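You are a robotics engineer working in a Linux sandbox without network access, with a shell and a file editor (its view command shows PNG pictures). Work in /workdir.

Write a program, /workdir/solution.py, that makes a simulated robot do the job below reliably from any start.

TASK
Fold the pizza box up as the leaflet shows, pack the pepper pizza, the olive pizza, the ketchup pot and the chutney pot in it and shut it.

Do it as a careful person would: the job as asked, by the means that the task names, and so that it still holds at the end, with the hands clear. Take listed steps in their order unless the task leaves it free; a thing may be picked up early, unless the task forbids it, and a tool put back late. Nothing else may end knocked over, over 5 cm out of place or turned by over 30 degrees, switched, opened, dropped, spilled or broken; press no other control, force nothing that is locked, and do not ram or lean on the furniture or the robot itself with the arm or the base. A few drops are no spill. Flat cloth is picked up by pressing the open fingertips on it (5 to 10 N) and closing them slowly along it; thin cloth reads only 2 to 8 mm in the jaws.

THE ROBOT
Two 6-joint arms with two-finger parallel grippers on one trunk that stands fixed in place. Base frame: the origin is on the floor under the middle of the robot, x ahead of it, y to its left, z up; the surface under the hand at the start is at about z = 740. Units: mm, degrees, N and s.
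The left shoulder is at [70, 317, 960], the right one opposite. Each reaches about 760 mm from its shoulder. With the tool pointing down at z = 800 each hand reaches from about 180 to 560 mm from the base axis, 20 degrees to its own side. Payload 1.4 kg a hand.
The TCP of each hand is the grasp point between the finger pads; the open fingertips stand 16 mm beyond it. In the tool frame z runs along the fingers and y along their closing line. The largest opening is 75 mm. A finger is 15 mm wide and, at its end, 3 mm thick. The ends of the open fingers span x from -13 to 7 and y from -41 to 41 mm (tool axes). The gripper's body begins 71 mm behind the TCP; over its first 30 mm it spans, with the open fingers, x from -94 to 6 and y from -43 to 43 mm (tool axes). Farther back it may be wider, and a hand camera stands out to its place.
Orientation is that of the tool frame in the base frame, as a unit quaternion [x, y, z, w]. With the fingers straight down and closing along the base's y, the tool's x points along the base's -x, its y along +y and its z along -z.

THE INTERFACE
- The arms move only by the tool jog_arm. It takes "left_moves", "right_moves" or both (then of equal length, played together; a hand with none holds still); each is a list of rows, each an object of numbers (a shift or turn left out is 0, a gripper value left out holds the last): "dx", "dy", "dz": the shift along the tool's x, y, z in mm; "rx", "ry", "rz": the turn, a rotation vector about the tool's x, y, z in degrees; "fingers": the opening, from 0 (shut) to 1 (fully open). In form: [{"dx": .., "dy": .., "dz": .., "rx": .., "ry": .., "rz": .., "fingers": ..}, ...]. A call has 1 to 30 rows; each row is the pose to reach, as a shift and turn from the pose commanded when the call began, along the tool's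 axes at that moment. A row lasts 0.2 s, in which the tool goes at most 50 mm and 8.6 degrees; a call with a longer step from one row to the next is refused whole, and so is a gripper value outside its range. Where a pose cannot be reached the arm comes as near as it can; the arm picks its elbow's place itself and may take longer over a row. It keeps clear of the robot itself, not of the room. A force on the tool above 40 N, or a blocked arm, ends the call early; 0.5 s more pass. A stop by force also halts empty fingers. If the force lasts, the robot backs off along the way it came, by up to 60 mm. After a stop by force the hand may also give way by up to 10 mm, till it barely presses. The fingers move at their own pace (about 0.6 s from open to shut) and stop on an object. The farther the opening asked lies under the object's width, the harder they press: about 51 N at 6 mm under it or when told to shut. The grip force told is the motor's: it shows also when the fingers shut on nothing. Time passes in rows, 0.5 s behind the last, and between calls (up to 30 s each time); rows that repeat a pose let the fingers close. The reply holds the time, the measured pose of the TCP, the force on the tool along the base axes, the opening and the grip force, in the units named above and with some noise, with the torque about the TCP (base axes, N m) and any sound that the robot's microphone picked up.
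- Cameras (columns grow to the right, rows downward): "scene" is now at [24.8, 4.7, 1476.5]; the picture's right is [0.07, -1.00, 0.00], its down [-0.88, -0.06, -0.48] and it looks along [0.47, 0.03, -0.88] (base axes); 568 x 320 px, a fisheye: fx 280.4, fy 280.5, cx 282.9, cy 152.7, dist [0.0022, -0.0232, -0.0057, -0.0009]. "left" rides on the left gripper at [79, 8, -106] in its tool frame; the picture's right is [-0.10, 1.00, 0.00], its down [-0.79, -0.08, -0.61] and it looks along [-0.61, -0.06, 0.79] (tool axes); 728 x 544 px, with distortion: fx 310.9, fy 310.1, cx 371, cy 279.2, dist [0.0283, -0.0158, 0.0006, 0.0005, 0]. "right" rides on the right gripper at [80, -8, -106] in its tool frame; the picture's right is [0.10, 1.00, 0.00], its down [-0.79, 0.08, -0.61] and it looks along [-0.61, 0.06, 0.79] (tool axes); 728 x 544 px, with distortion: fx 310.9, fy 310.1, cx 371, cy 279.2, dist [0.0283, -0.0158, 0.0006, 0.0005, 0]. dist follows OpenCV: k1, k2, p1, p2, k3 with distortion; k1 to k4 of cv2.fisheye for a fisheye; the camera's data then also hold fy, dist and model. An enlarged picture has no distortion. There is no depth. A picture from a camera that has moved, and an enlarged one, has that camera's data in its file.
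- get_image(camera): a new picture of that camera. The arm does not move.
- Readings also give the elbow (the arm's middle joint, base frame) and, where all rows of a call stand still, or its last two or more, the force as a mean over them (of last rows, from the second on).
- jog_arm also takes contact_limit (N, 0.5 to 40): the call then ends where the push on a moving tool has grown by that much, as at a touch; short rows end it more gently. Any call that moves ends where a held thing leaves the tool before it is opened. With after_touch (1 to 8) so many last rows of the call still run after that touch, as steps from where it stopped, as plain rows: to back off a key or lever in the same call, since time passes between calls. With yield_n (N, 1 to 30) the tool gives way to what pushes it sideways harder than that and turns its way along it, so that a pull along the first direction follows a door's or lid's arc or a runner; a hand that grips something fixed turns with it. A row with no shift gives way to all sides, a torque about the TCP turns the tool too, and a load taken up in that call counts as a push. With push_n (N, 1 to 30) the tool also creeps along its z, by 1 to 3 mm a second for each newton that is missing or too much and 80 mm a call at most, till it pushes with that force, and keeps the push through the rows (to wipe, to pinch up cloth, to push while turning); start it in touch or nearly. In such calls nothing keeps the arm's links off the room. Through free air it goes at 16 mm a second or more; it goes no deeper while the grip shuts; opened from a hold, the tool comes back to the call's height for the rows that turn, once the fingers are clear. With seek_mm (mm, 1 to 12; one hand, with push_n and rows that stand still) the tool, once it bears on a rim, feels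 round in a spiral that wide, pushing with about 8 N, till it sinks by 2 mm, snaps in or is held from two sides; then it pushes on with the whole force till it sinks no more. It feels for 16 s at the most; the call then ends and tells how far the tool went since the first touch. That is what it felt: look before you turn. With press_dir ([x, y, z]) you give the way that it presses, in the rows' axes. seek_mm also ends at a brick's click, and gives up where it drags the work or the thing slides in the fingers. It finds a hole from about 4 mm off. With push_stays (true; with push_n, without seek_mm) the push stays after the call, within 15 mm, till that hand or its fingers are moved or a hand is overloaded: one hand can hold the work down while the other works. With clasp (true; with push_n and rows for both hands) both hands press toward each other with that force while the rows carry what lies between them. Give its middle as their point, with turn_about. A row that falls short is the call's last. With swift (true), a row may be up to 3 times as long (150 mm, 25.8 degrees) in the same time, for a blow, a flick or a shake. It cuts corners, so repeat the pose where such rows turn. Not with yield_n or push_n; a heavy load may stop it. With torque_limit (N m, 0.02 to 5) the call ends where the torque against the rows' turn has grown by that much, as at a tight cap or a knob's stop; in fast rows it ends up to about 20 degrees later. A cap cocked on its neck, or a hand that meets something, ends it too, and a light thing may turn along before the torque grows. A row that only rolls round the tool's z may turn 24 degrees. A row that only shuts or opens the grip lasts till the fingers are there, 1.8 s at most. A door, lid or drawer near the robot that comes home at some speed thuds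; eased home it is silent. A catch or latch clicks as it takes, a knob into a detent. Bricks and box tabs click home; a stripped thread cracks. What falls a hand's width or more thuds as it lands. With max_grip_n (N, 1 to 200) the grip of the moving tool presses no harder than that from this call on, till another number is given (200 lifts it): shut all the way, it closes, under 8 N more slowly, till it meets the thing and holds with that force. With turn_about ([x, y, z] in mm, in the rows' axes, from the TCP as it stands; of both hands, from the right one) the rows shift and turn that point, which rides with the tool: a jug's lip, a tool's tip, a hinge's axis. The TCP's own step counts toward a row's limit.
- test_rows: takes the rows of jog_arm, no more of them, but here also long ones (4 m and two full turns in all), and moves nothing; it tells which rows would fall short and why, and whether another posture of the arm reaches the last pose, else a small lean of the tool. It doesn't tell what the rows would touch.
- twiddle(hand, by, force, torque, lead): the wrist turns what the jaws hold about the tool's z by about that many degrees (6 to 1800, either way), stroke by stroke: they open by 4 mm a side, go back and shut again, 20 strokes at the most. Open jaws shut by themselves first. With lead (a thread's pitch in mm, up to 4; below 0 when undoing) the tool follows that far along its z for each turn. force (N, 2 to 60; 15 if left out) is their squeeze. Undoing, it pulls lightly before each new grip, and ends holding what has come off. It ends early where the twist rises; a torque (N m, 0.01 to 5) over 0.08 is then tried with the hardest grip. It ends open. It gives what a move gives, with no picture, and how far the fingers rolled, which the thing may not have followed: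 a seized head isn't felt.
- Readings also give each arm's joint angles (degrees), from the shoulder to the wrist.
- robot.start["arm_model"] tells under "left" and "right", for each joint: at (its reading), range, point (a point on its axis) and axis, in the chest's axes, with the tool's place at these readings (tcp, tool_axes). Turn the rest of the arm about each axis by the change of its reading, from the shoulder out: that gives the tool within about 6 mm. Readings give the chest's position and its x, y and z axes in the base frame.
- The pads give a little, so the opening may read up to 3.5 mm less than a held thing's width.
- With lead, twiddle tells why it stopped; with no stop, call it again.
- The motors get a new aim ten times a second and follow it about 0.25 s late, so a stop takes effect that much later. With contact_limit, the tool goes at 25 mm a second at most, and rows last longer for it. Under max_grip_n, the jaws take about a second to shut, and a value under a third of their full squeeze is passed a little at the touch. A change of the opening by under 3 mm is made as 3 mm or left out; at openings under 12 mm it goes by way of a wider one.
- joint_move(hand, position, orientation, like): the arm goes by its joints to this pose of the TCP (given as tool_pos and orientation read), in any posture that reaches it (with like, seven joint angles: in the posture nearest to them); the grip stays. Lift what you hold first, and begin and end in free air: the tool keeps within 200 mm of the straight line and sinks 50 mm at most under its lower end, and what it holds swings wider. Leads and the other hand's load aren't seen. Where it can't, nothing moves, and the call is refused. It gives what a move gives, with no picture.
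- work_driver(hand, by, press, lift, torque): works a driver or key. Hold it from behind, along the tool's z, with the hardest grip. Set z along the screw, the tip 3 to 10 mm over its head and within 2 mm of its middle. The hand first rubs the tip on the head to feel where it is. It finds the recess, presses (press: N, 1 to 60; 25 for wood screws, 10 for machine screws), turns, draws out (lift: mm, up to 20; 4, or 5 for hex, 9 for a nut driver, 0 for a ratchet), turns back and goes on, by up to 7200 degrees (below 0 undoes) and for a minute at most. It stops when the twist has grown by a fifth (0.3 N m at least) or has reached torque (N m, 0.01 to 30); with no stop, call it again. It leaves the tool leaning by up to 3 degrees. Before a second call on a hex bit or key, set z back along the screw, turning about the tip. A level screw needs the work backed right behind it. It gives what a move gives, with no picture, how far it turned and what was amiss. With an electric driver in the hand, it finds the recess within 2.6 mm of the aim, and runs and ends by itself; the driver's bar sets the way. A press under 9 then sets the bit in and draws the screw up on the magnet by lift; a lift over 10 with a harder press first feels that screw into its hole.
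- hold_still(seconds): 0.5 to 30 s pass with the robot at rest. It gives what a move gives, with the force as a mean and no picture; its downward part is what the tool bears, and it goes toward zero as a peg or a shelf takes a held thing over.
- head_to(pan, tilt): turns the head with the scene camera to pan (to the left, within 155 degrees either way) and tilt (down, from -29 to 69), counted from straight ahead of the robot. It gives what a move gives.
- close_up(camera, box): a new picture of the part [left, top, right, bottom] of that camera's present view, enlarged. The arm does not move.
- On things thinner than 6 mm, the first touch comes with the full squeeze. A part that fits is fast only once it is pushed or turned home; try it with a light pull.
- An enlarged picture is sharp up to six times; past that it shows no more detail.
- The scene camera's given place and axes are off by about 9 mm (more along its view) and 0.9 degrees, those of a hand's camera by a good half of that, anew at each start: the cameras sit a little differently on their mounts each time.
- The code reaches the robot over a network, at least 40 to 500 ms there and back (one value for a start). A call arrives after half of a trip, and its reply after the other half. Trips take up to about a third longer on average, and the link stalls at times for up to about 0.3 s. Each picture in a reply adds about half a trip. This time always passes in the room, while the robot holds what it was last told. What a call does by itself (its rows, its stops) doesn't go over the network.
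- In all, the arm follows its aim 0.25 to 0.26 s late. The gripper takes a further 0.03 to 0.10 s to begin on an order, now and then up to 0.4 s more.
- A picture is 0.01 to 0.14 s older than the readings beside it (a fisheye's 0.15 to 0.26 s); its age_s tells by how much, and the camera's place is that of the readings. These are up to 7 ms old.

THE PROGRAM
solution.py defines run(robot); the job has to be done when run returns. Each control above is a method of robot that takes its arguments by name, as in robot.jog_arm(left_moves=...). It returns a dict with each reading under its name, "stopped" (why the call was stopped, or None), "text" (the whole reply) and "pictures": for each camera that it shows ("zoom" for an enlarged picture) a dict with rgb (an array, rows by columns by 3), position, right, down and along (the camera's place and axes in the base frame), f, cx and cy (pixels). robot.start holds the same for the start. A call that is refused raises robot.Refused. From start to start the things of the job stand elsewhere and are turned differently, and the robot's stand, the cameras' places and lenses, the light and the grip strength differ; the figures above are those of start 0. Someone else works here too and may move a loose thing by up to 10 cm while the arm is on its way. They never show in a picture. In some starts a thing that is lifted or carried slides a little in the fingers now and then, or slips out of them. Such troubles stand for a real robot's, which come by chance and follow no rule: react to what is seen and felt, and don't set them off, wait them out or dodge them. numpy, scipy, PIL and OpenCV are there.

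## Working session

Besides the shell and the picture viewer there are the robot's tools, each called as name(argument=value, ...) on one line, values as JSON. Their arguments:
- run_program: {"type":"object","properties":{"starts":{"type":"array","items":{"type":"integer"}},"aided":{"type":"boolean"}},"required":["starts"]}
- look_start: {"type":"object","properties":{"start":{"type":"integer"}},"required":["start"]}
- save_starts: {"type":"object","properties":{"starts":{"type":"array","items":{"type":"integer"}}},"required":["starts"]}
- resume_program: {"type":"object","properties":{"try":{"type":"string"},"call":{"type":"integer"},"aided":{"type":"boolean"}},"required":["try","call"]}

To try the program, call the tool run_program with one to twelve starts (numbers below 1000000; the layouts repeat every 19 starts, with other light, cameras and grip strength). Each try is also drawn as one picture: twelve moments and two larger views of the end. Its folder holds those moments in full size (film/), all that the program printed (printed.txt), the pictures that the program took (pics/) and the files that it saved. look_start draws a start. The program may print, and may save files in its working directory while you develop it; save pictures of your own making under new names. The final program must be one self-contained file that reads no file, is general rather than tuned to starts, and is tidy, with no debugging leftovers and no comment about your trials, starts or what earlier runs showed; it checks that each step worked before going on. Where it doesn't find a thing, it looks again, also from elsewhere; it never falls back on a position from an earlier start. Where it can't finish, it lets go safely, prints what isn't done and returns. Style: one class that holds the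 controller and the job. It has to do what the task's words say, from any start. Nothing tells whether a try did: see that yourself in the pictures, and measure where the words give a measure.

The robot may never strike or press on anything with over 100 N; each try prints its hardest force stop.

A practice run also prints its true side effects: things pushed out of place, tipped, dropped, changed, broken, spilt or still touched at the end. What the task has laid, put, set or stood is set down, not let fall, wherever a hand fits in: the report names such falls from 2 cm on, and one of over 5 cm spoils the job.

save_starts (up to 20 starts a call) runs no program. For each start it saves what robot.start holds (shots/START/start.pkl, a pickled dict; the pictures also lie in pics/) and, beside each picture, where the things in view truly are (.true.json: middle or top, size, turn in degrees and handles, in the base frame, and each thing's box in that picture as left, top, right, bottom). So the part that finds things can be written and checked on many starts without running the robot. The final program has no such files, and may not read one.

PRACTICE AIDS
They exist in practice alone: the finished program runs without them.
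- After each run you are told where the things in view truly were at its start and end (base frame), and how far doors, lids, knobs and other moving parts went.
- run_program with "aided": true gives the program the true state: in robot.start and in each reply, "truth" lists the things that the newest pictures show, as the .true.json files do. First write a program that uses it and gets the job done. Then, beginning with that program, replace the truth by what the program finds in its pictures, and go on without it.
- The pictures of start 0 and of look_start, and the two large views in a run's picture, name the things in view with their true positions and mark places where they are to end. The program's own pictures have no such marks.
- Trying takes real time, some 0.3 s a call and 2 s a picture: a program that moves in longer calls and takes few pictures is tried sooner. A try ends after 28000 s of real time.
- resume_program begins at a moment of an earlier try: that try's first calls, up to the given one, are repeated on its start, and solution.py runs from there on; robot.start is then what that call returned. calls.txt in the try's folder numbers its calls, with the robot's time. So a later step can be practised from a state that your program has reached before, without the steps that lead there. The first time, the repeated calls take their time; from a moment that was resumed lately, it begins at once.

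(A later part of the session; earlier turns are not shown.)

View /workdir/tmp/a.png

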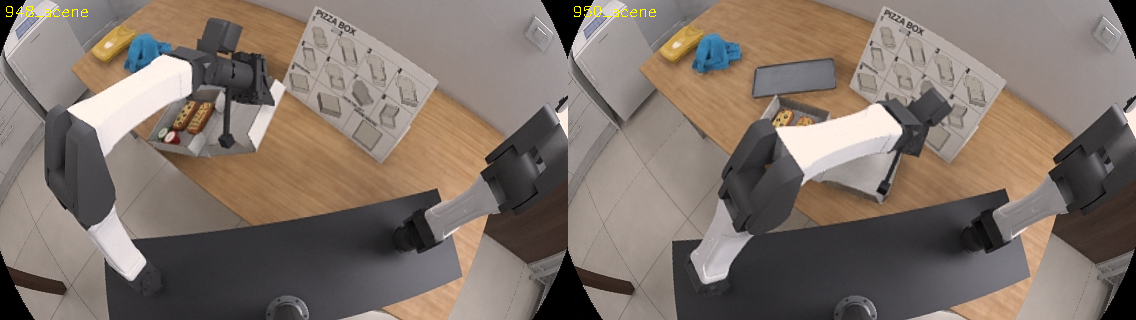

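```bash
cd /workdir; wc -l src/*.py dev/base1.py; ls runs | tail -30
```

```text
  155 src/a_head.py
  322 src/b_arm.py
  163 src/c_see.py
   87 src/d_plan.py
  149 src/e_fold.py
   90 src/f_straddle.py
   80 src/g_slide.py
  165 src/h_pack.py
   82 src/i_shut.py
   44 src/x_dev.py
   59 dev/base1.py
 1396 total
015_start8
016_start8
017_start8
018_start8
019_start8
020_start8
021_start8
022_start8
023_start8
024_start8
025_start8
026_start8
027_start8
028_start8
029_start8
030_start8
031_start8
032_start8
033_start8
034_start8
035_start8
036_start8
037_start8
038_start9
039_start8
040_start8
041_start8
042_start8
043_start8
044_start8
```

```bash
cd /workdir; cat src/a_head.py src/b_arm.py
```

```text
"""Folds a pizza box from its flat blank, packs two pizzas and two pots into it and shuts it.

Lengths are mm and angles degrees. The box frame has its origin on the table under the middle of the
base, x toward the box's right side, y toward its lid and z up.
"""
import itertools
import re

import cv2
import numpy as np
from scipy.ndimage import map_coordinates
from scipy.optimize import least_squares
from scipy.spatial.transform import Rotation

HANDS = ('left', 'right')
OTHER = {'left': 'right', 'right': 'left'}
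TABLE = 740.0
X, Y, Z = np.eye(3)

# The arms: six joints each, the left one mirrored.
MIRROR = {'left': -1, 'right': 1}
JOINT_MIN = np.array([-148.0, -88, 24, -88, 2, -118])
JOINT_MAX = np.array([173.0, 118, 175, 88, 178, 118])
STIFFNESS = np.array([300.0, 380, 300, 13, 14, 11])  # N m / rad
UPPER_ARM, FOREARM, WRIST, ELBOW_BEND = 264.0, 252.3, 73.8, 13.77
WRIST_TO_TCP = np.array([44.0, 0, 166.5])
OPEN, TIP = 75.0, 16.0
PARKED = np.array([-75.0, 0, 95, 85, 90, 0])
PLATFORM = np.array([[-120.0, -395, 850], [162, 395, 897]])
# Balls that fill a finger (x, y beyond its pad, z, radius) and the rest of the hand (x, y, z, radius).
FINGER_BALLS = np.array([[0, 3, 0, 4], [-18, 3, 0, 4], [-2, 7, -19, 8], [-36, 7, -19, 8], [-8, 14, -44, 14],
                         [-40, 14, -44, 14], [-72, 14, -44, 14], [-15, 16, -66, 20], [-72, 16, -66, 20.0]])
HAND_BALLS = np.array([[-44, 0, -88, 45], [-44, 0, -125, 38], [-44, 0, -166, 42], [82, 0, -115, 26],
                       [42, 0, -125, 16], [5, 0, -130, 16.0]])
LINK_RADII = np.array([40.0, 42, 40, 40, 42, 55, 45, 45])


def mirrored(outline):
    return [(-x, y) for x, y in outline[::-1]]


def symmetric(half):
    return half + mirrored(half)


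# The blank. Each panel: its parent, a point on its crease, the axis it folds about, its outline.
PANELS = {
    'base': (None, None, None, symmetric([(101.6, -96.6), (101.6, 96.6)])),
    'front wall': ('base', (0, -96.6), -X, symmetric([(102.4, -146.6), (102.4, -96.6)])),
    'wall top': ('front wall', (0, -146.6), -X, symmetric([(98, -153.3), (98, -146.6)])),
    'inner wall': ('wall top', (0, -153.3), -X, symmetric(
        [(37.6, -199.3), (40.7, -202.6), (71.2, -202.6), (73.7, -199.3), (94.9, -199.3), (97.7, -153.3)])),
    'back wall': ('base', (0, 96.6), X, symmetric([(101.5, 96.6), (101.5, 146.7)])),
    'lid': ('back wall', (0, 146.7), X, symmetric([(97.1, 146.7), (97.1, 329.5)])),
    'flap': ('lid', (0, 329.5), X, symmetric([(92, 329.5), (80.3, 371.4)])),
}
SIDES = {'right': 1, 'left': -1}
for _side, _sign in SIDES.items():
    _flip = list if _sign > 0 else mirrored
    PANELS.update({
        f'{_side} side': ('base', (_sign * 101.6, 0), -_sign * Y, _flip(
            [(101.6, -93.1), (151.5, -93.1), (151.5, 93.1), (101.6, 93.1)])),
        f'{_side} front ear': (f'{_side} side', (0, -93.1), -X, _flip(
            [(104.8, -93.1), (104.8, -151.8), (138.3, -151.8), (148.8, -133), (148.8, -93.1)])),
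        f'{_side} back ear': (f'{_side} side', (0, 93.1), X, _flip(
            [(105, 93.1), (149.2, 93.1), (149.2, 130), (139.3, 149.5), (105, 149.5)])),
        f'{_side} wing': ('lid', (_sign * 97.1, 0), -_sign * Y, _flip(
            [(97.1, 153), (104.8, 154.2), (112.9, 159.3), (122, 168.8), (131.2, 182), (139.3, 198.3),
             (139.3, 306), (97.1, 322.8)])),
    })
SLOT = [(37.2, -92), (74.5, -92), (74.5, -87), (37.2, -87)]
CARD = 3.0
# What goes into the box, and where; the tray that it comes on.
PLACES = {'pepper pizza': (-30, 42), 'olive pizza': (-30, -34), 'ketchup pot': (60, 42), 'chutney pot': (60, -34)}
SIZES = {'pizza': (114, 52, 22), 'pot': (46, 46, 32), 'tray': (150, 300, 14)}
FLOOR = 4.0
# What has to lie on the table.
BORNE = np.array([[-85, -96, 0], [85, -96, 0], [-85, 150, 0], [85, 150, 0], [-30, 330, 0], [30, 330, 0.0]])


def vec(*values):
    return np.array(values, float)


def unit(v):
    return v / np.linalg.norm(v, axis=-1, keepdims=True)


def turn(vector):
    """Rotation matrices of rotation vectors in degrees."""
    v = np.radians(np.asarray(vector, float))
    return Rotation.from_rotvec(v.reshape(-1, 3)).as_matrix().reshape(v.shape + (3,))


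def turn_vector(matrix):
    return np.degrees(Rotation.from_matrix(matrix.reshape(-1, 3, 3)).as_rotvec()).reshape(matrix.shape[:-1])


def about(axis, angle):
    """Rotation matrices about the axis number 0, 1 or 2."""
    a = np.radians(angle)
    m = np.zeros(np.shape(a) + (3, 3))
    i, j = (axis + 1) % 3, (axis + 2) % 3
    m[..., axis, axis] = 1
    m[..., i, i] = m[..., j, j] = np.cos(a)
    m[..., j, i] = np.sin(a)
    m[..., i, j] = -m[..., j, i]
    return m


def apply(matrix, v):
    return (matrix @ np.asarray(v, float)[..., None])[..., 0]


def cos_sin(angle):
    return np.cos(np.radians(angle)), np.sin(np.radians(angle))


def inside(outline, points):
    a = np.asarray(outline, float)
    b = np.roll(a, -1, 0)
    x, y = points[..., :1], points[..., 1:2]
    crossing = a[:, 0] + (y - a[:, 1]) * (b[:, 0] - a[:, 0]) / (b[:, 1] - a[:, 1] + 1e-12)
    return (((a[:, 1] > y) != (b[:, 1] > y)) & (x < crossing)).sum(-1) % 2 == 1


def box_distance(points, low, high):
    """Signed distance from an upright box."""
    d = np.maximum(low - points, points - high)
    return np.linalg.norm(np.maximum(d, 0), axis=-1) + np.minimum(d.max(-1), 0)


class Trouble(Exception):
    """A step did not work out."""


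class PizzaBoxJob:
    """The controller of both arms and the job."""

    def __init__(self, robot):
        self.robot = robot
        self.reading = robot.start
        self.aim = {hand: self.read_pose(hand) for hand in HANDS}
        self.heard = ''
        self.adrift = {hand: True for hand in HANDS}
        self.opening = {hand: OPEN for hand in HANDS}
        self.offsets = {hand: np.zeros(6) for hand in HANDS}
        self.trim = {hand: np.zeros(6) for hand in HANDS}
        self.mounts = {camera: np.zeros(6) for camera in HANDS + ('scene',)}
        self.random = np.random.default_rng(0)
        self.box = None
        self.angles = {name: 0.0 for name in PANELS if name != 'base'}
        self.obstacles = {}
        self.things = {}
        self.rim = self.rim_points()

    # ---------------------------------------------------------------- kinematics

    @staticmethod
    def chain(hand, q):
        """The TCP, the tool's axes, and the shoulder, elbow, wrist and roll joints at the joint angles q."""
        s = MIRROR[hand]
        frame = about(2, s * q[..., 0])
        joints = [vec(60, -300 * s, 960) + 20 * frame[..., 0]]
        pitches = np.cumsum(q[..., 1:4], -1) - [0, ELBOW_BEND, 0]
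        for i, length in enumerate((UPPER_ARM, FOREARM, WRIST)):
            link = frame @ about(1, pitches[..., i])
            joints.append(joints[-1] + length * link[..., 2])
        axes = link @ about(0, s * (q[..., 4] - 90)) @ about(2, s * q[..., 5])
        return joints[-1] + axes @ WRIST_TO_TCP, axes, joints

    @staticmethod
    def solve(hand, position, axes):
        """The joint angles for a pose of the TCP; out of reach, the arm is stretched toward it."""
        s = MIRROR[hand]
        w = position - axes @ WRIST_TO_TCP - vec(60, -300 * s, 960)
        swing = np.degrees(np.arctan2(w[..., 1], w[..., 0]))
        m = about(2, -swing) @ axes
        pitch = np.degrees(np.arctan2(m[..., 0, 2], m[..., 2, 2])) % 360
        yaw = np.degrees(np.arcsin(np.clip(-m[..., 1, 2], -1, 1)))
        n = about(0, -yaw) @ about(1, -pitch) @ m
        roll = np.degrees(np.arctan2(n[..., 1, 0], n[..., 0, 0]))
        c, sn = cos_sin(pitch)
        r, z = np.hypot(w[..., 0], w[..., 1]) - 20 - WRIST * sn, w[..., 2] - WRIST * c
        bend = np.arccos(np.clip((r * r + z * z - UPPER_ARM ** 2 - FOREARM ** 2) / (2 * UPPER_ARM * FOREARM), -1, 1))
        shoulder = np.degrees(np.arctan2(r, z) - np.arctan2(FOREARM * np.sin(bend), UPPER_ARM + FOREARM * np.cos(bend)))
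        elbow = np.degrees(bend) + ELBOW_BEND
        return np.stack([s * swing, shoulder, elbow, pitch - shoulder - elbow, 90 + s * yaw, s * roll], -1)

    def joint_margin(self, hand, q):
        q = q - self.offsets[hand]
        return np.minimum(q - JOINT_MIN, JOINT_MAX - q).min(-1)

    def read_pose(self, hand):
        return vec(*self.reading[hand + '_tool_pos']), Rotation.from_quat(self.reading[hand + '_orientation']).as_matrix()

    def joints(self, hand):
        """The true joint angles, by the readings and the calibration."""
        return self.solve(hand, *self.read_pose(hand)) + self.offsets[hand]

    def aimed_joints(self, hand):
        return self.solve(hand, *self.aim[hand]) + self.offsets[hand] - self.trim[hand]

    def pose(self, hand):
        return self.chain(hand, self.joints(hand))[:2]

    def force(self, hand):
        return vec(*self.reading[hand + '_contact_force'])

    def spring(self, hand, q, point, force):
        """How far the soft joints must be aimed past q for a point of the tool to push with this force."""
        position, axes, _ = self.chain(hand, q + np.vstack([np.zeros(6), 0.01 * np.eye(6)]))
        moved = position + axes @ point
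        torque = (moved[1:] - moved[0]) @ force / np.radians(0.01) / 1000
        return np.clip(np.degrees(torque / STIFFNESS), -9.5, 9.5)

    # ---------------------------------------------------------------- motion

    def call(self, control, **arguments):
        reply = getattr(self.robot, control)(**arguments)
        if 'left_tool_pos' in reply:
            self.reading = reply
        self.heard += str(reply.get('heard', ''))
        return reply

    def play(self, paths, **options):
        """Plays rows of true joint angles and opening (7 numbers each), for one hand or for both together.
        Gives why it ended early, or None, and the number of rows that are done."""
        count = max(len(path) for path in paths.values())
        for first in range(0, count, 30):
            moves, ends = {}, {}
            for hand, path in paths.items():
                rows = np.asarray(path)[np.minimum(np.arange(first, min(first + 30, count)), len(path) - 1)]
                position, axes, _ = self.chain(hand, rows[:, :6] - self.offsets[hand] + self.trim[hand])
                origin, frame = self.aim[hand]
                values = np.c_[(position - origin) @ frame, turn_vector(frame.T @ axes), np.clip(rows[:, 6] / OPEN, 0, 1)]
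                moves[hand + '_moves'] = [dict(zip(('dx', 'dy', 'dz', 'rx', 'ry', 'rz', 'fingers'), row))
                                          for row in values.tolist()]
                ends[hand] = (position[-1], axes[-1]), rows[-1, 6]
                self.adrift[hand] |= np.diff(np.r_[self.opening[hand], rows[:, 6]]).max() > 0.5
            reply = self.call('jog_arm', **moves, **options)
            short = [f'{key}: {reply[key]}' for key in reply if 'hand out of reach' in key]
            stopped = reply['stopped'] or ''.join(short)
            for hand, (aim, opening) in ends.items():
                self.aim[hand] = self.read_pose(hand) if stopped else aim
                self.opening[hand] = opening
                self.adrift[hand] |= bool(short)
            if stopped:
                row = re.search(r'row (\d+)', stopped)
                return stopped, first + (int(row[1]) if row else 0)
        return None, count

    def anchor(self, hand):
        """Makes sure of the commanded pose, from which the rows count: letting go of a thing shifts it."""
        if not self.adrift[hand]:
            return
        position, axes = self.read_pose(hand)
        try:
            self.call('joint_move', hand=hand, position=position.tolist(), like=self.reading[hand + '_joint angles'],
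                      orientation=Rotation.from_matrix(axes).as_quat().tolist())
            self.adrift[hand], self.aim[hand] = False, (position, axes)
        except self.robot.Refused:
            pass

    def rows_through(self, hand, waypoints, step=45.0, spin=8.0):
        """Rows from the present aim through the waypoints, straight in the joints between them."""
        rows = [np.r_[self.aimed_joints(hand), self.opening[hand]]]
        for waypoint in waypoints:
            for count in itertools.count(1):
                part = np.linspace(rows[-1], waypoint, count + 1)
                position, axes, _ = self.chain(hand, part[:, :6])
                turns = np.linalg.norm(turn_vector(axes[:-1].transpose(0, 2, 1) @ axes[1:]), axis=1)
                if np.linalg.norm(np.diff(position, axis=0), axis=1).max() <= step and turns.max() <= spin:
                    break
            rows += list(part[1:])
        return rows[1:]

    def waypoint(self, hand, place, axes, opening=None, finger=0, force=(0, 0, 0)):
        """Joint angles and opening that put a fingertip (-1, 1, or 0 for between them) at a place, pushing."""
        opening = self.opening[hand] if opening is None else opening
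        point = vec(0, finger * opening / 2, TIP)
        q = self.solve(hand, place - axes @ point, axes)
        return np.r_[q + self.spring(hand, q, point, vec(*force)), opening]

    def fingertip(self, hand, finger=0):
        position, axes = self.pose(hand)
        return position + axes @ vec(0, finger * self.reading[hand + '_grip_width'] / 2, TIP)

    def move(self, waypoints, step=12.0, rest=0, holding=False, **options):
        """Moves each hand through its waypoints; a stop by force is trouble. Tells whether a hold has lasted."""
        paths = {hand: self.rows_through(hand, points, step) for hand, points in waypoints.items()}
        paths = {hand: path + path[-1:] * rest for hand, path in paths.items()}
        for _ in range(3):
            stopped, done = self.play(paths, **options)
            if not stopped or holding and 'left the tool' in stopped:
                return not stopped
            if 'left the tool' not in stopped and 'out of reach' not in stopped:
                break
            paths = {hand: self.rows_through(hand, path[done:] or path[-1:]) for hand, path in paths.items()}
        raise Trouble(f'the arm was stopped: {stopped}')

    def bear_down(self, hand, row, finger, force):
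        """Trims the aim till the fingertip presses down with this force."""
        for _ in range(3):
            lacking = force - self.force(hand)[2]
            if abs(lacking) < 3.5:
                break
            self.trim[hand] = self.trim[hand] + self.spring(hand, row[:6], vec(0, finger * row[6] / 2, TIP), -np.clip(lacking, -10, 10) * Z)
            self.move({hand: [row]})

    def settle(self, hand, goal, step=20.0):
        """Goes to a waypoint in free air and trims the aim till the joints have got there."""
        self.anchor(hand)
        self.move({hand: [goal]}, step)
        for _ in range(6):
            lacking = goal[:6] - self.joints(hand)
            self.trace(hand, lacking, self.chain(hand, goal[:6])[0] - self.pose(hand)[0])
            if np.linalg.norm(self.chain(hand, goal[:6])[0] - self.pose(hand)[0]) < 1.5 and abs(lacking).max() < 1.2:
                break
            self.trim[hand] = np.clip(self.trim[hand] + 0.8 * lacking, -3, 3)
            self.move({hand: [goal]})

    # ---------------------------------------------------------------- keeping clear

    @staticmethod
    def hand_balls(opening):
        fingers = FINGER_BALLS + [0, opening / 2, 0, 0]
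        return np.vstack([fingers, fingers * [1, -1, 1, 1], HAND_BALLS])

    def arm_balls(self, hand, q, opening):
        """Middles and radii of balls that fill the hand and the arm."""
        position, axes, (shoulder, elbow, wrist, roll) = self.chain(hand, q)
        balls = self.hand_balls(opening)
        links = [(wrist + roll) / 2, wrist, 0.75 * wrist + 0.25 * elbow, (wrist + elbow) / 2,
                 0.25 * wrist + 0.75 * elbow, elbow, (2 * elbow + shoulder) / 3, (elbow + 2 * shoulder) / 3]
        middles = position[..., None, :] + balls[:, :3] @ np.swapaxes(axes, -1, -2)
        return np.concatenate([middles, np.stack(links, -2)], -2), np.r_[balls[:, 3], LINK_RADII]

    def room_distance(self, points):
        """Distance from the platform, the leaflet and whatever else stands on the table."""
        distance = box_distance(points, *PLATFORM)
        for origin, yaw, low, high, lean in self.obstacles.values():
            local = (points - origin) @ about(2, yaw)
            d = box_distance(local, low, high)
            if lean:
                c, s = cos_sin(lean)
                d = np.maximum(d, local[..., 2] * s - (local[..., 1] - low[1]) * c)
            distance = np.minimum(distance, d)
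        return distance

    def things_distance(self, points, skip=(), things=None):
        """Distance from the tray, the pizzas and the pots."""
        distance = np.full(points.shape[:-1], 1e3)
        for name, pose in (things or self.things).items():
            if name not in skip:
                size = vec(*SIZES[name.split()[-1]])
                origin, frame = self.box_frame(pose)
                local = (points - origin) @ frame
                if name.endswith('pot'):
                    local[..., 0], local[..., 1] = np.hypot(local[..., 0], local[..., 1]), 0
                distance = np.minimum(distance, box_distance(local, size * [-0.5, -0.5, 0], size * [0.5, 0.5, 1] + FLOOR * Z * (name != 'tray')))
        return distance

    def card_distance(self, points, angles, skip=()):
        """Distance of points in the box frame from the box's panels."""
        distance = np.full(points.shape[:-1], 1e3)
        for name, (axes, shift) in self.panel_frames(angles).items():
            if name not in skip:
                outline = np.array(PANELS[name][3])
                low, high = np.r_[outline.min(0), 0], np.r_[outline.max(0), CARD]
                distance = np.minimum(distance, box_distance((points - shift) @ axes, low, high))
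        return distance

    @staticmethod
    def gap(first, second):
        """The least distance between two sets of balls."""
        (a, ra), (b, rb) = first, second
        squares = (a * a).sum(-1)[..., :, None] + (b * b).sum(-1)[..., None, :] - 2 * a @ np.swapaxes(b, -1, -2)
        return (np.sqrt(np.maximum(squares, 0)) - ra[:, None] - rb).min((-1, -2))

    def clearance(self, hand, q, opening):
        """How far the arm stays from everything at these joint angles, beyond what the other arm needs."""
        middles, radii = self.arm_balls(hand, q, opening)
        other = self.arm_balls(OTHER[hand], self.joints(OTHER[hand]), self.opening[OTHER[hand]])
        distance = np.minimum(self.room_distance(middles), np.minimum(self.things_distance(middles), middles[..., 2] - TABLE) - 12)
        if self.box is None:
            distance = np.minimum(distance, middles[..., 2] - TABLE - 100)
        else:
            distance = np.minimum(distance, self.card_distance(self.in_box(middles), self.angles) - 12)
        return np.minimum((distance - radii).min(-1), self.gap((middles, radii), other) - 25)

    def route(self, hand, goal, opening):
        """Waypoints through free air to the goal's joint angles."""
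        ends = np.array([self.aimed_joints(hand), goal])
        width = max(opening, self.opening[hand])
        at_ends = self.clearance(hand, ends, width)
        places = self.chain(hand, ends)[0]
        shares = np.linspace(0, 1, 9)[1:, None]

        def shortfalls(vias):
            corners = np.concatenate([np.tile(ends[0], (len(vias), 1, 1)), vias, np.tile(goal, (len(vias), 1, 1))], 1)
            steps = np.diff(corners, axis=1)
            q = corners[:, :-1, None] + steps[:, :, None] * shares
            away = np.linalg.norm(self.chain(hand, q)[0][..., None, :] - places, axis=-1)
            wanted = np.minimum((at_ends - 3 + 0.2 * away).min(-1), 30)
            return np.maximum(wanted - self.clearance(hand, q, width), 0), np.linalg.norm(steps, axis=-1)

        best = ends[0] + (goal - ends[0]) * vec(0.2, 0.5, 0.8)[:, None]
        if shortfalls(best[None])[0].max() == 0:
            return [goal]
        for number in range(24):
            noise = self.random.normal(size=(30, 3, 6)) + self.random.normal(size=(30, 1, 6))
            vias = best + noise * [8, 10, 12, 14, 10, 10] * self.random.uniform(0.1, 1.3, (30, 1, 1))
            vias[0], vias[1:8, :, 1] = best, vias[1:8, :, 1] - (15 if number == 0 else 0)
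            vias = np.clip(vias, JOINT_MIN + self.offsets[hand] + 4, JOINT_MAX + self.offsets[hand] - 4)
            lacking, lengths = shortfalls(vias)
            worst = lacking.max((1, 2))
            chosen = np.argmin(30 * worst + (lacking.mean(2) * lengths).sum(1) + lengths.sum(1))
            best = vias[chosen]
            if worst[chosen] < number / 4:
                break
        if worst[chosen] > 20:
            raise Trouble(f'no free way for the {hand} arm')
        return list(best) + [goal]

    def travel(self, hand, goal, rest=0):
        """Goes through free air to a waypoint."""
        self.trim[hand] = np.zeros(6)
        self.anchor(hand)
        self.move({hand: [np.r_[q, goal[6]] for q in self.route(hand, goal[:6], goal[6])]}, 45, rest)

    def park(self, *hands):
        for hand in hands:
            if abs(self.aimed_joints(hand) - PARKED).max() > 8:
                self.travel(hand, np.r_[PARKED, OPEN])

    # ---------------------------------------------------------------- the box's shape

    def box_frame(self, box=None):
        box = self.box if box is None else box
        return np.concatenate([box[..., :2], np.full(box.shape[:-1] + (1,), TABLE)], -1), about(2, box[..., 2])

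    def in_box(self, points):
        origin, axes = self.box_frame()
        return (points - origin) @ axes

    def in_room(self, points):
        origin, axes = self.box_frame()
        return origin + np.asarray(points, float) @ axes.T

    @staticmethod
    def panel_frames(angles):
        """For each panel, the turn and shift that take it from the flat blank to its folded place."""
        frames = {'base': (np.eye(3), np.zeros(3))}
        for name, (parent, crease, axis, _) in PANELS.items():
            if parent:
                axes, shift = frames[parent]
                pivot, fold = vec(*crease, CARD / 2), turn(axis * angles[name])
                frames[name] = axes @ fold, shift + axes @ (pivot - fold @ pivot)
        return frames

    @staticmethod
    def rim_points(spacing=5.0):
        """Points along the cut edges of the flat blank: their panels, places and outward directions."""
        names, places, outward = [], [], []
        loops = [(name, panel[3], 1) for name, panel in PANELS.items()] + [('base', SLOT, -1), ('base', mirrored(SLOT), -1)]
        for name, outline, sign in loops:
            for a, b in zip(np.array(outline), np.roll(outline, -1, 0)):
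                count = max(1, int(np.linalg.norm(b - a) / spacing))
                points = a + (b - a) * (np.arange(count)[:, None] + 0.5) / count
                normal = sign * unit(b - a)[::-1] * [1, -1]
                joined = np.any([inside(panel[3], points + 0.7 * normal) for other, panel in PANELS.items() if other != name], 0)
                for point in points[~joined]:
                    names.append(name)
                    places.append(np.r_[point, CARD / 2])
                    outward.append(np.r_[normal, 0])
        return np.array(names), np.array(places), np.array(outward)
```

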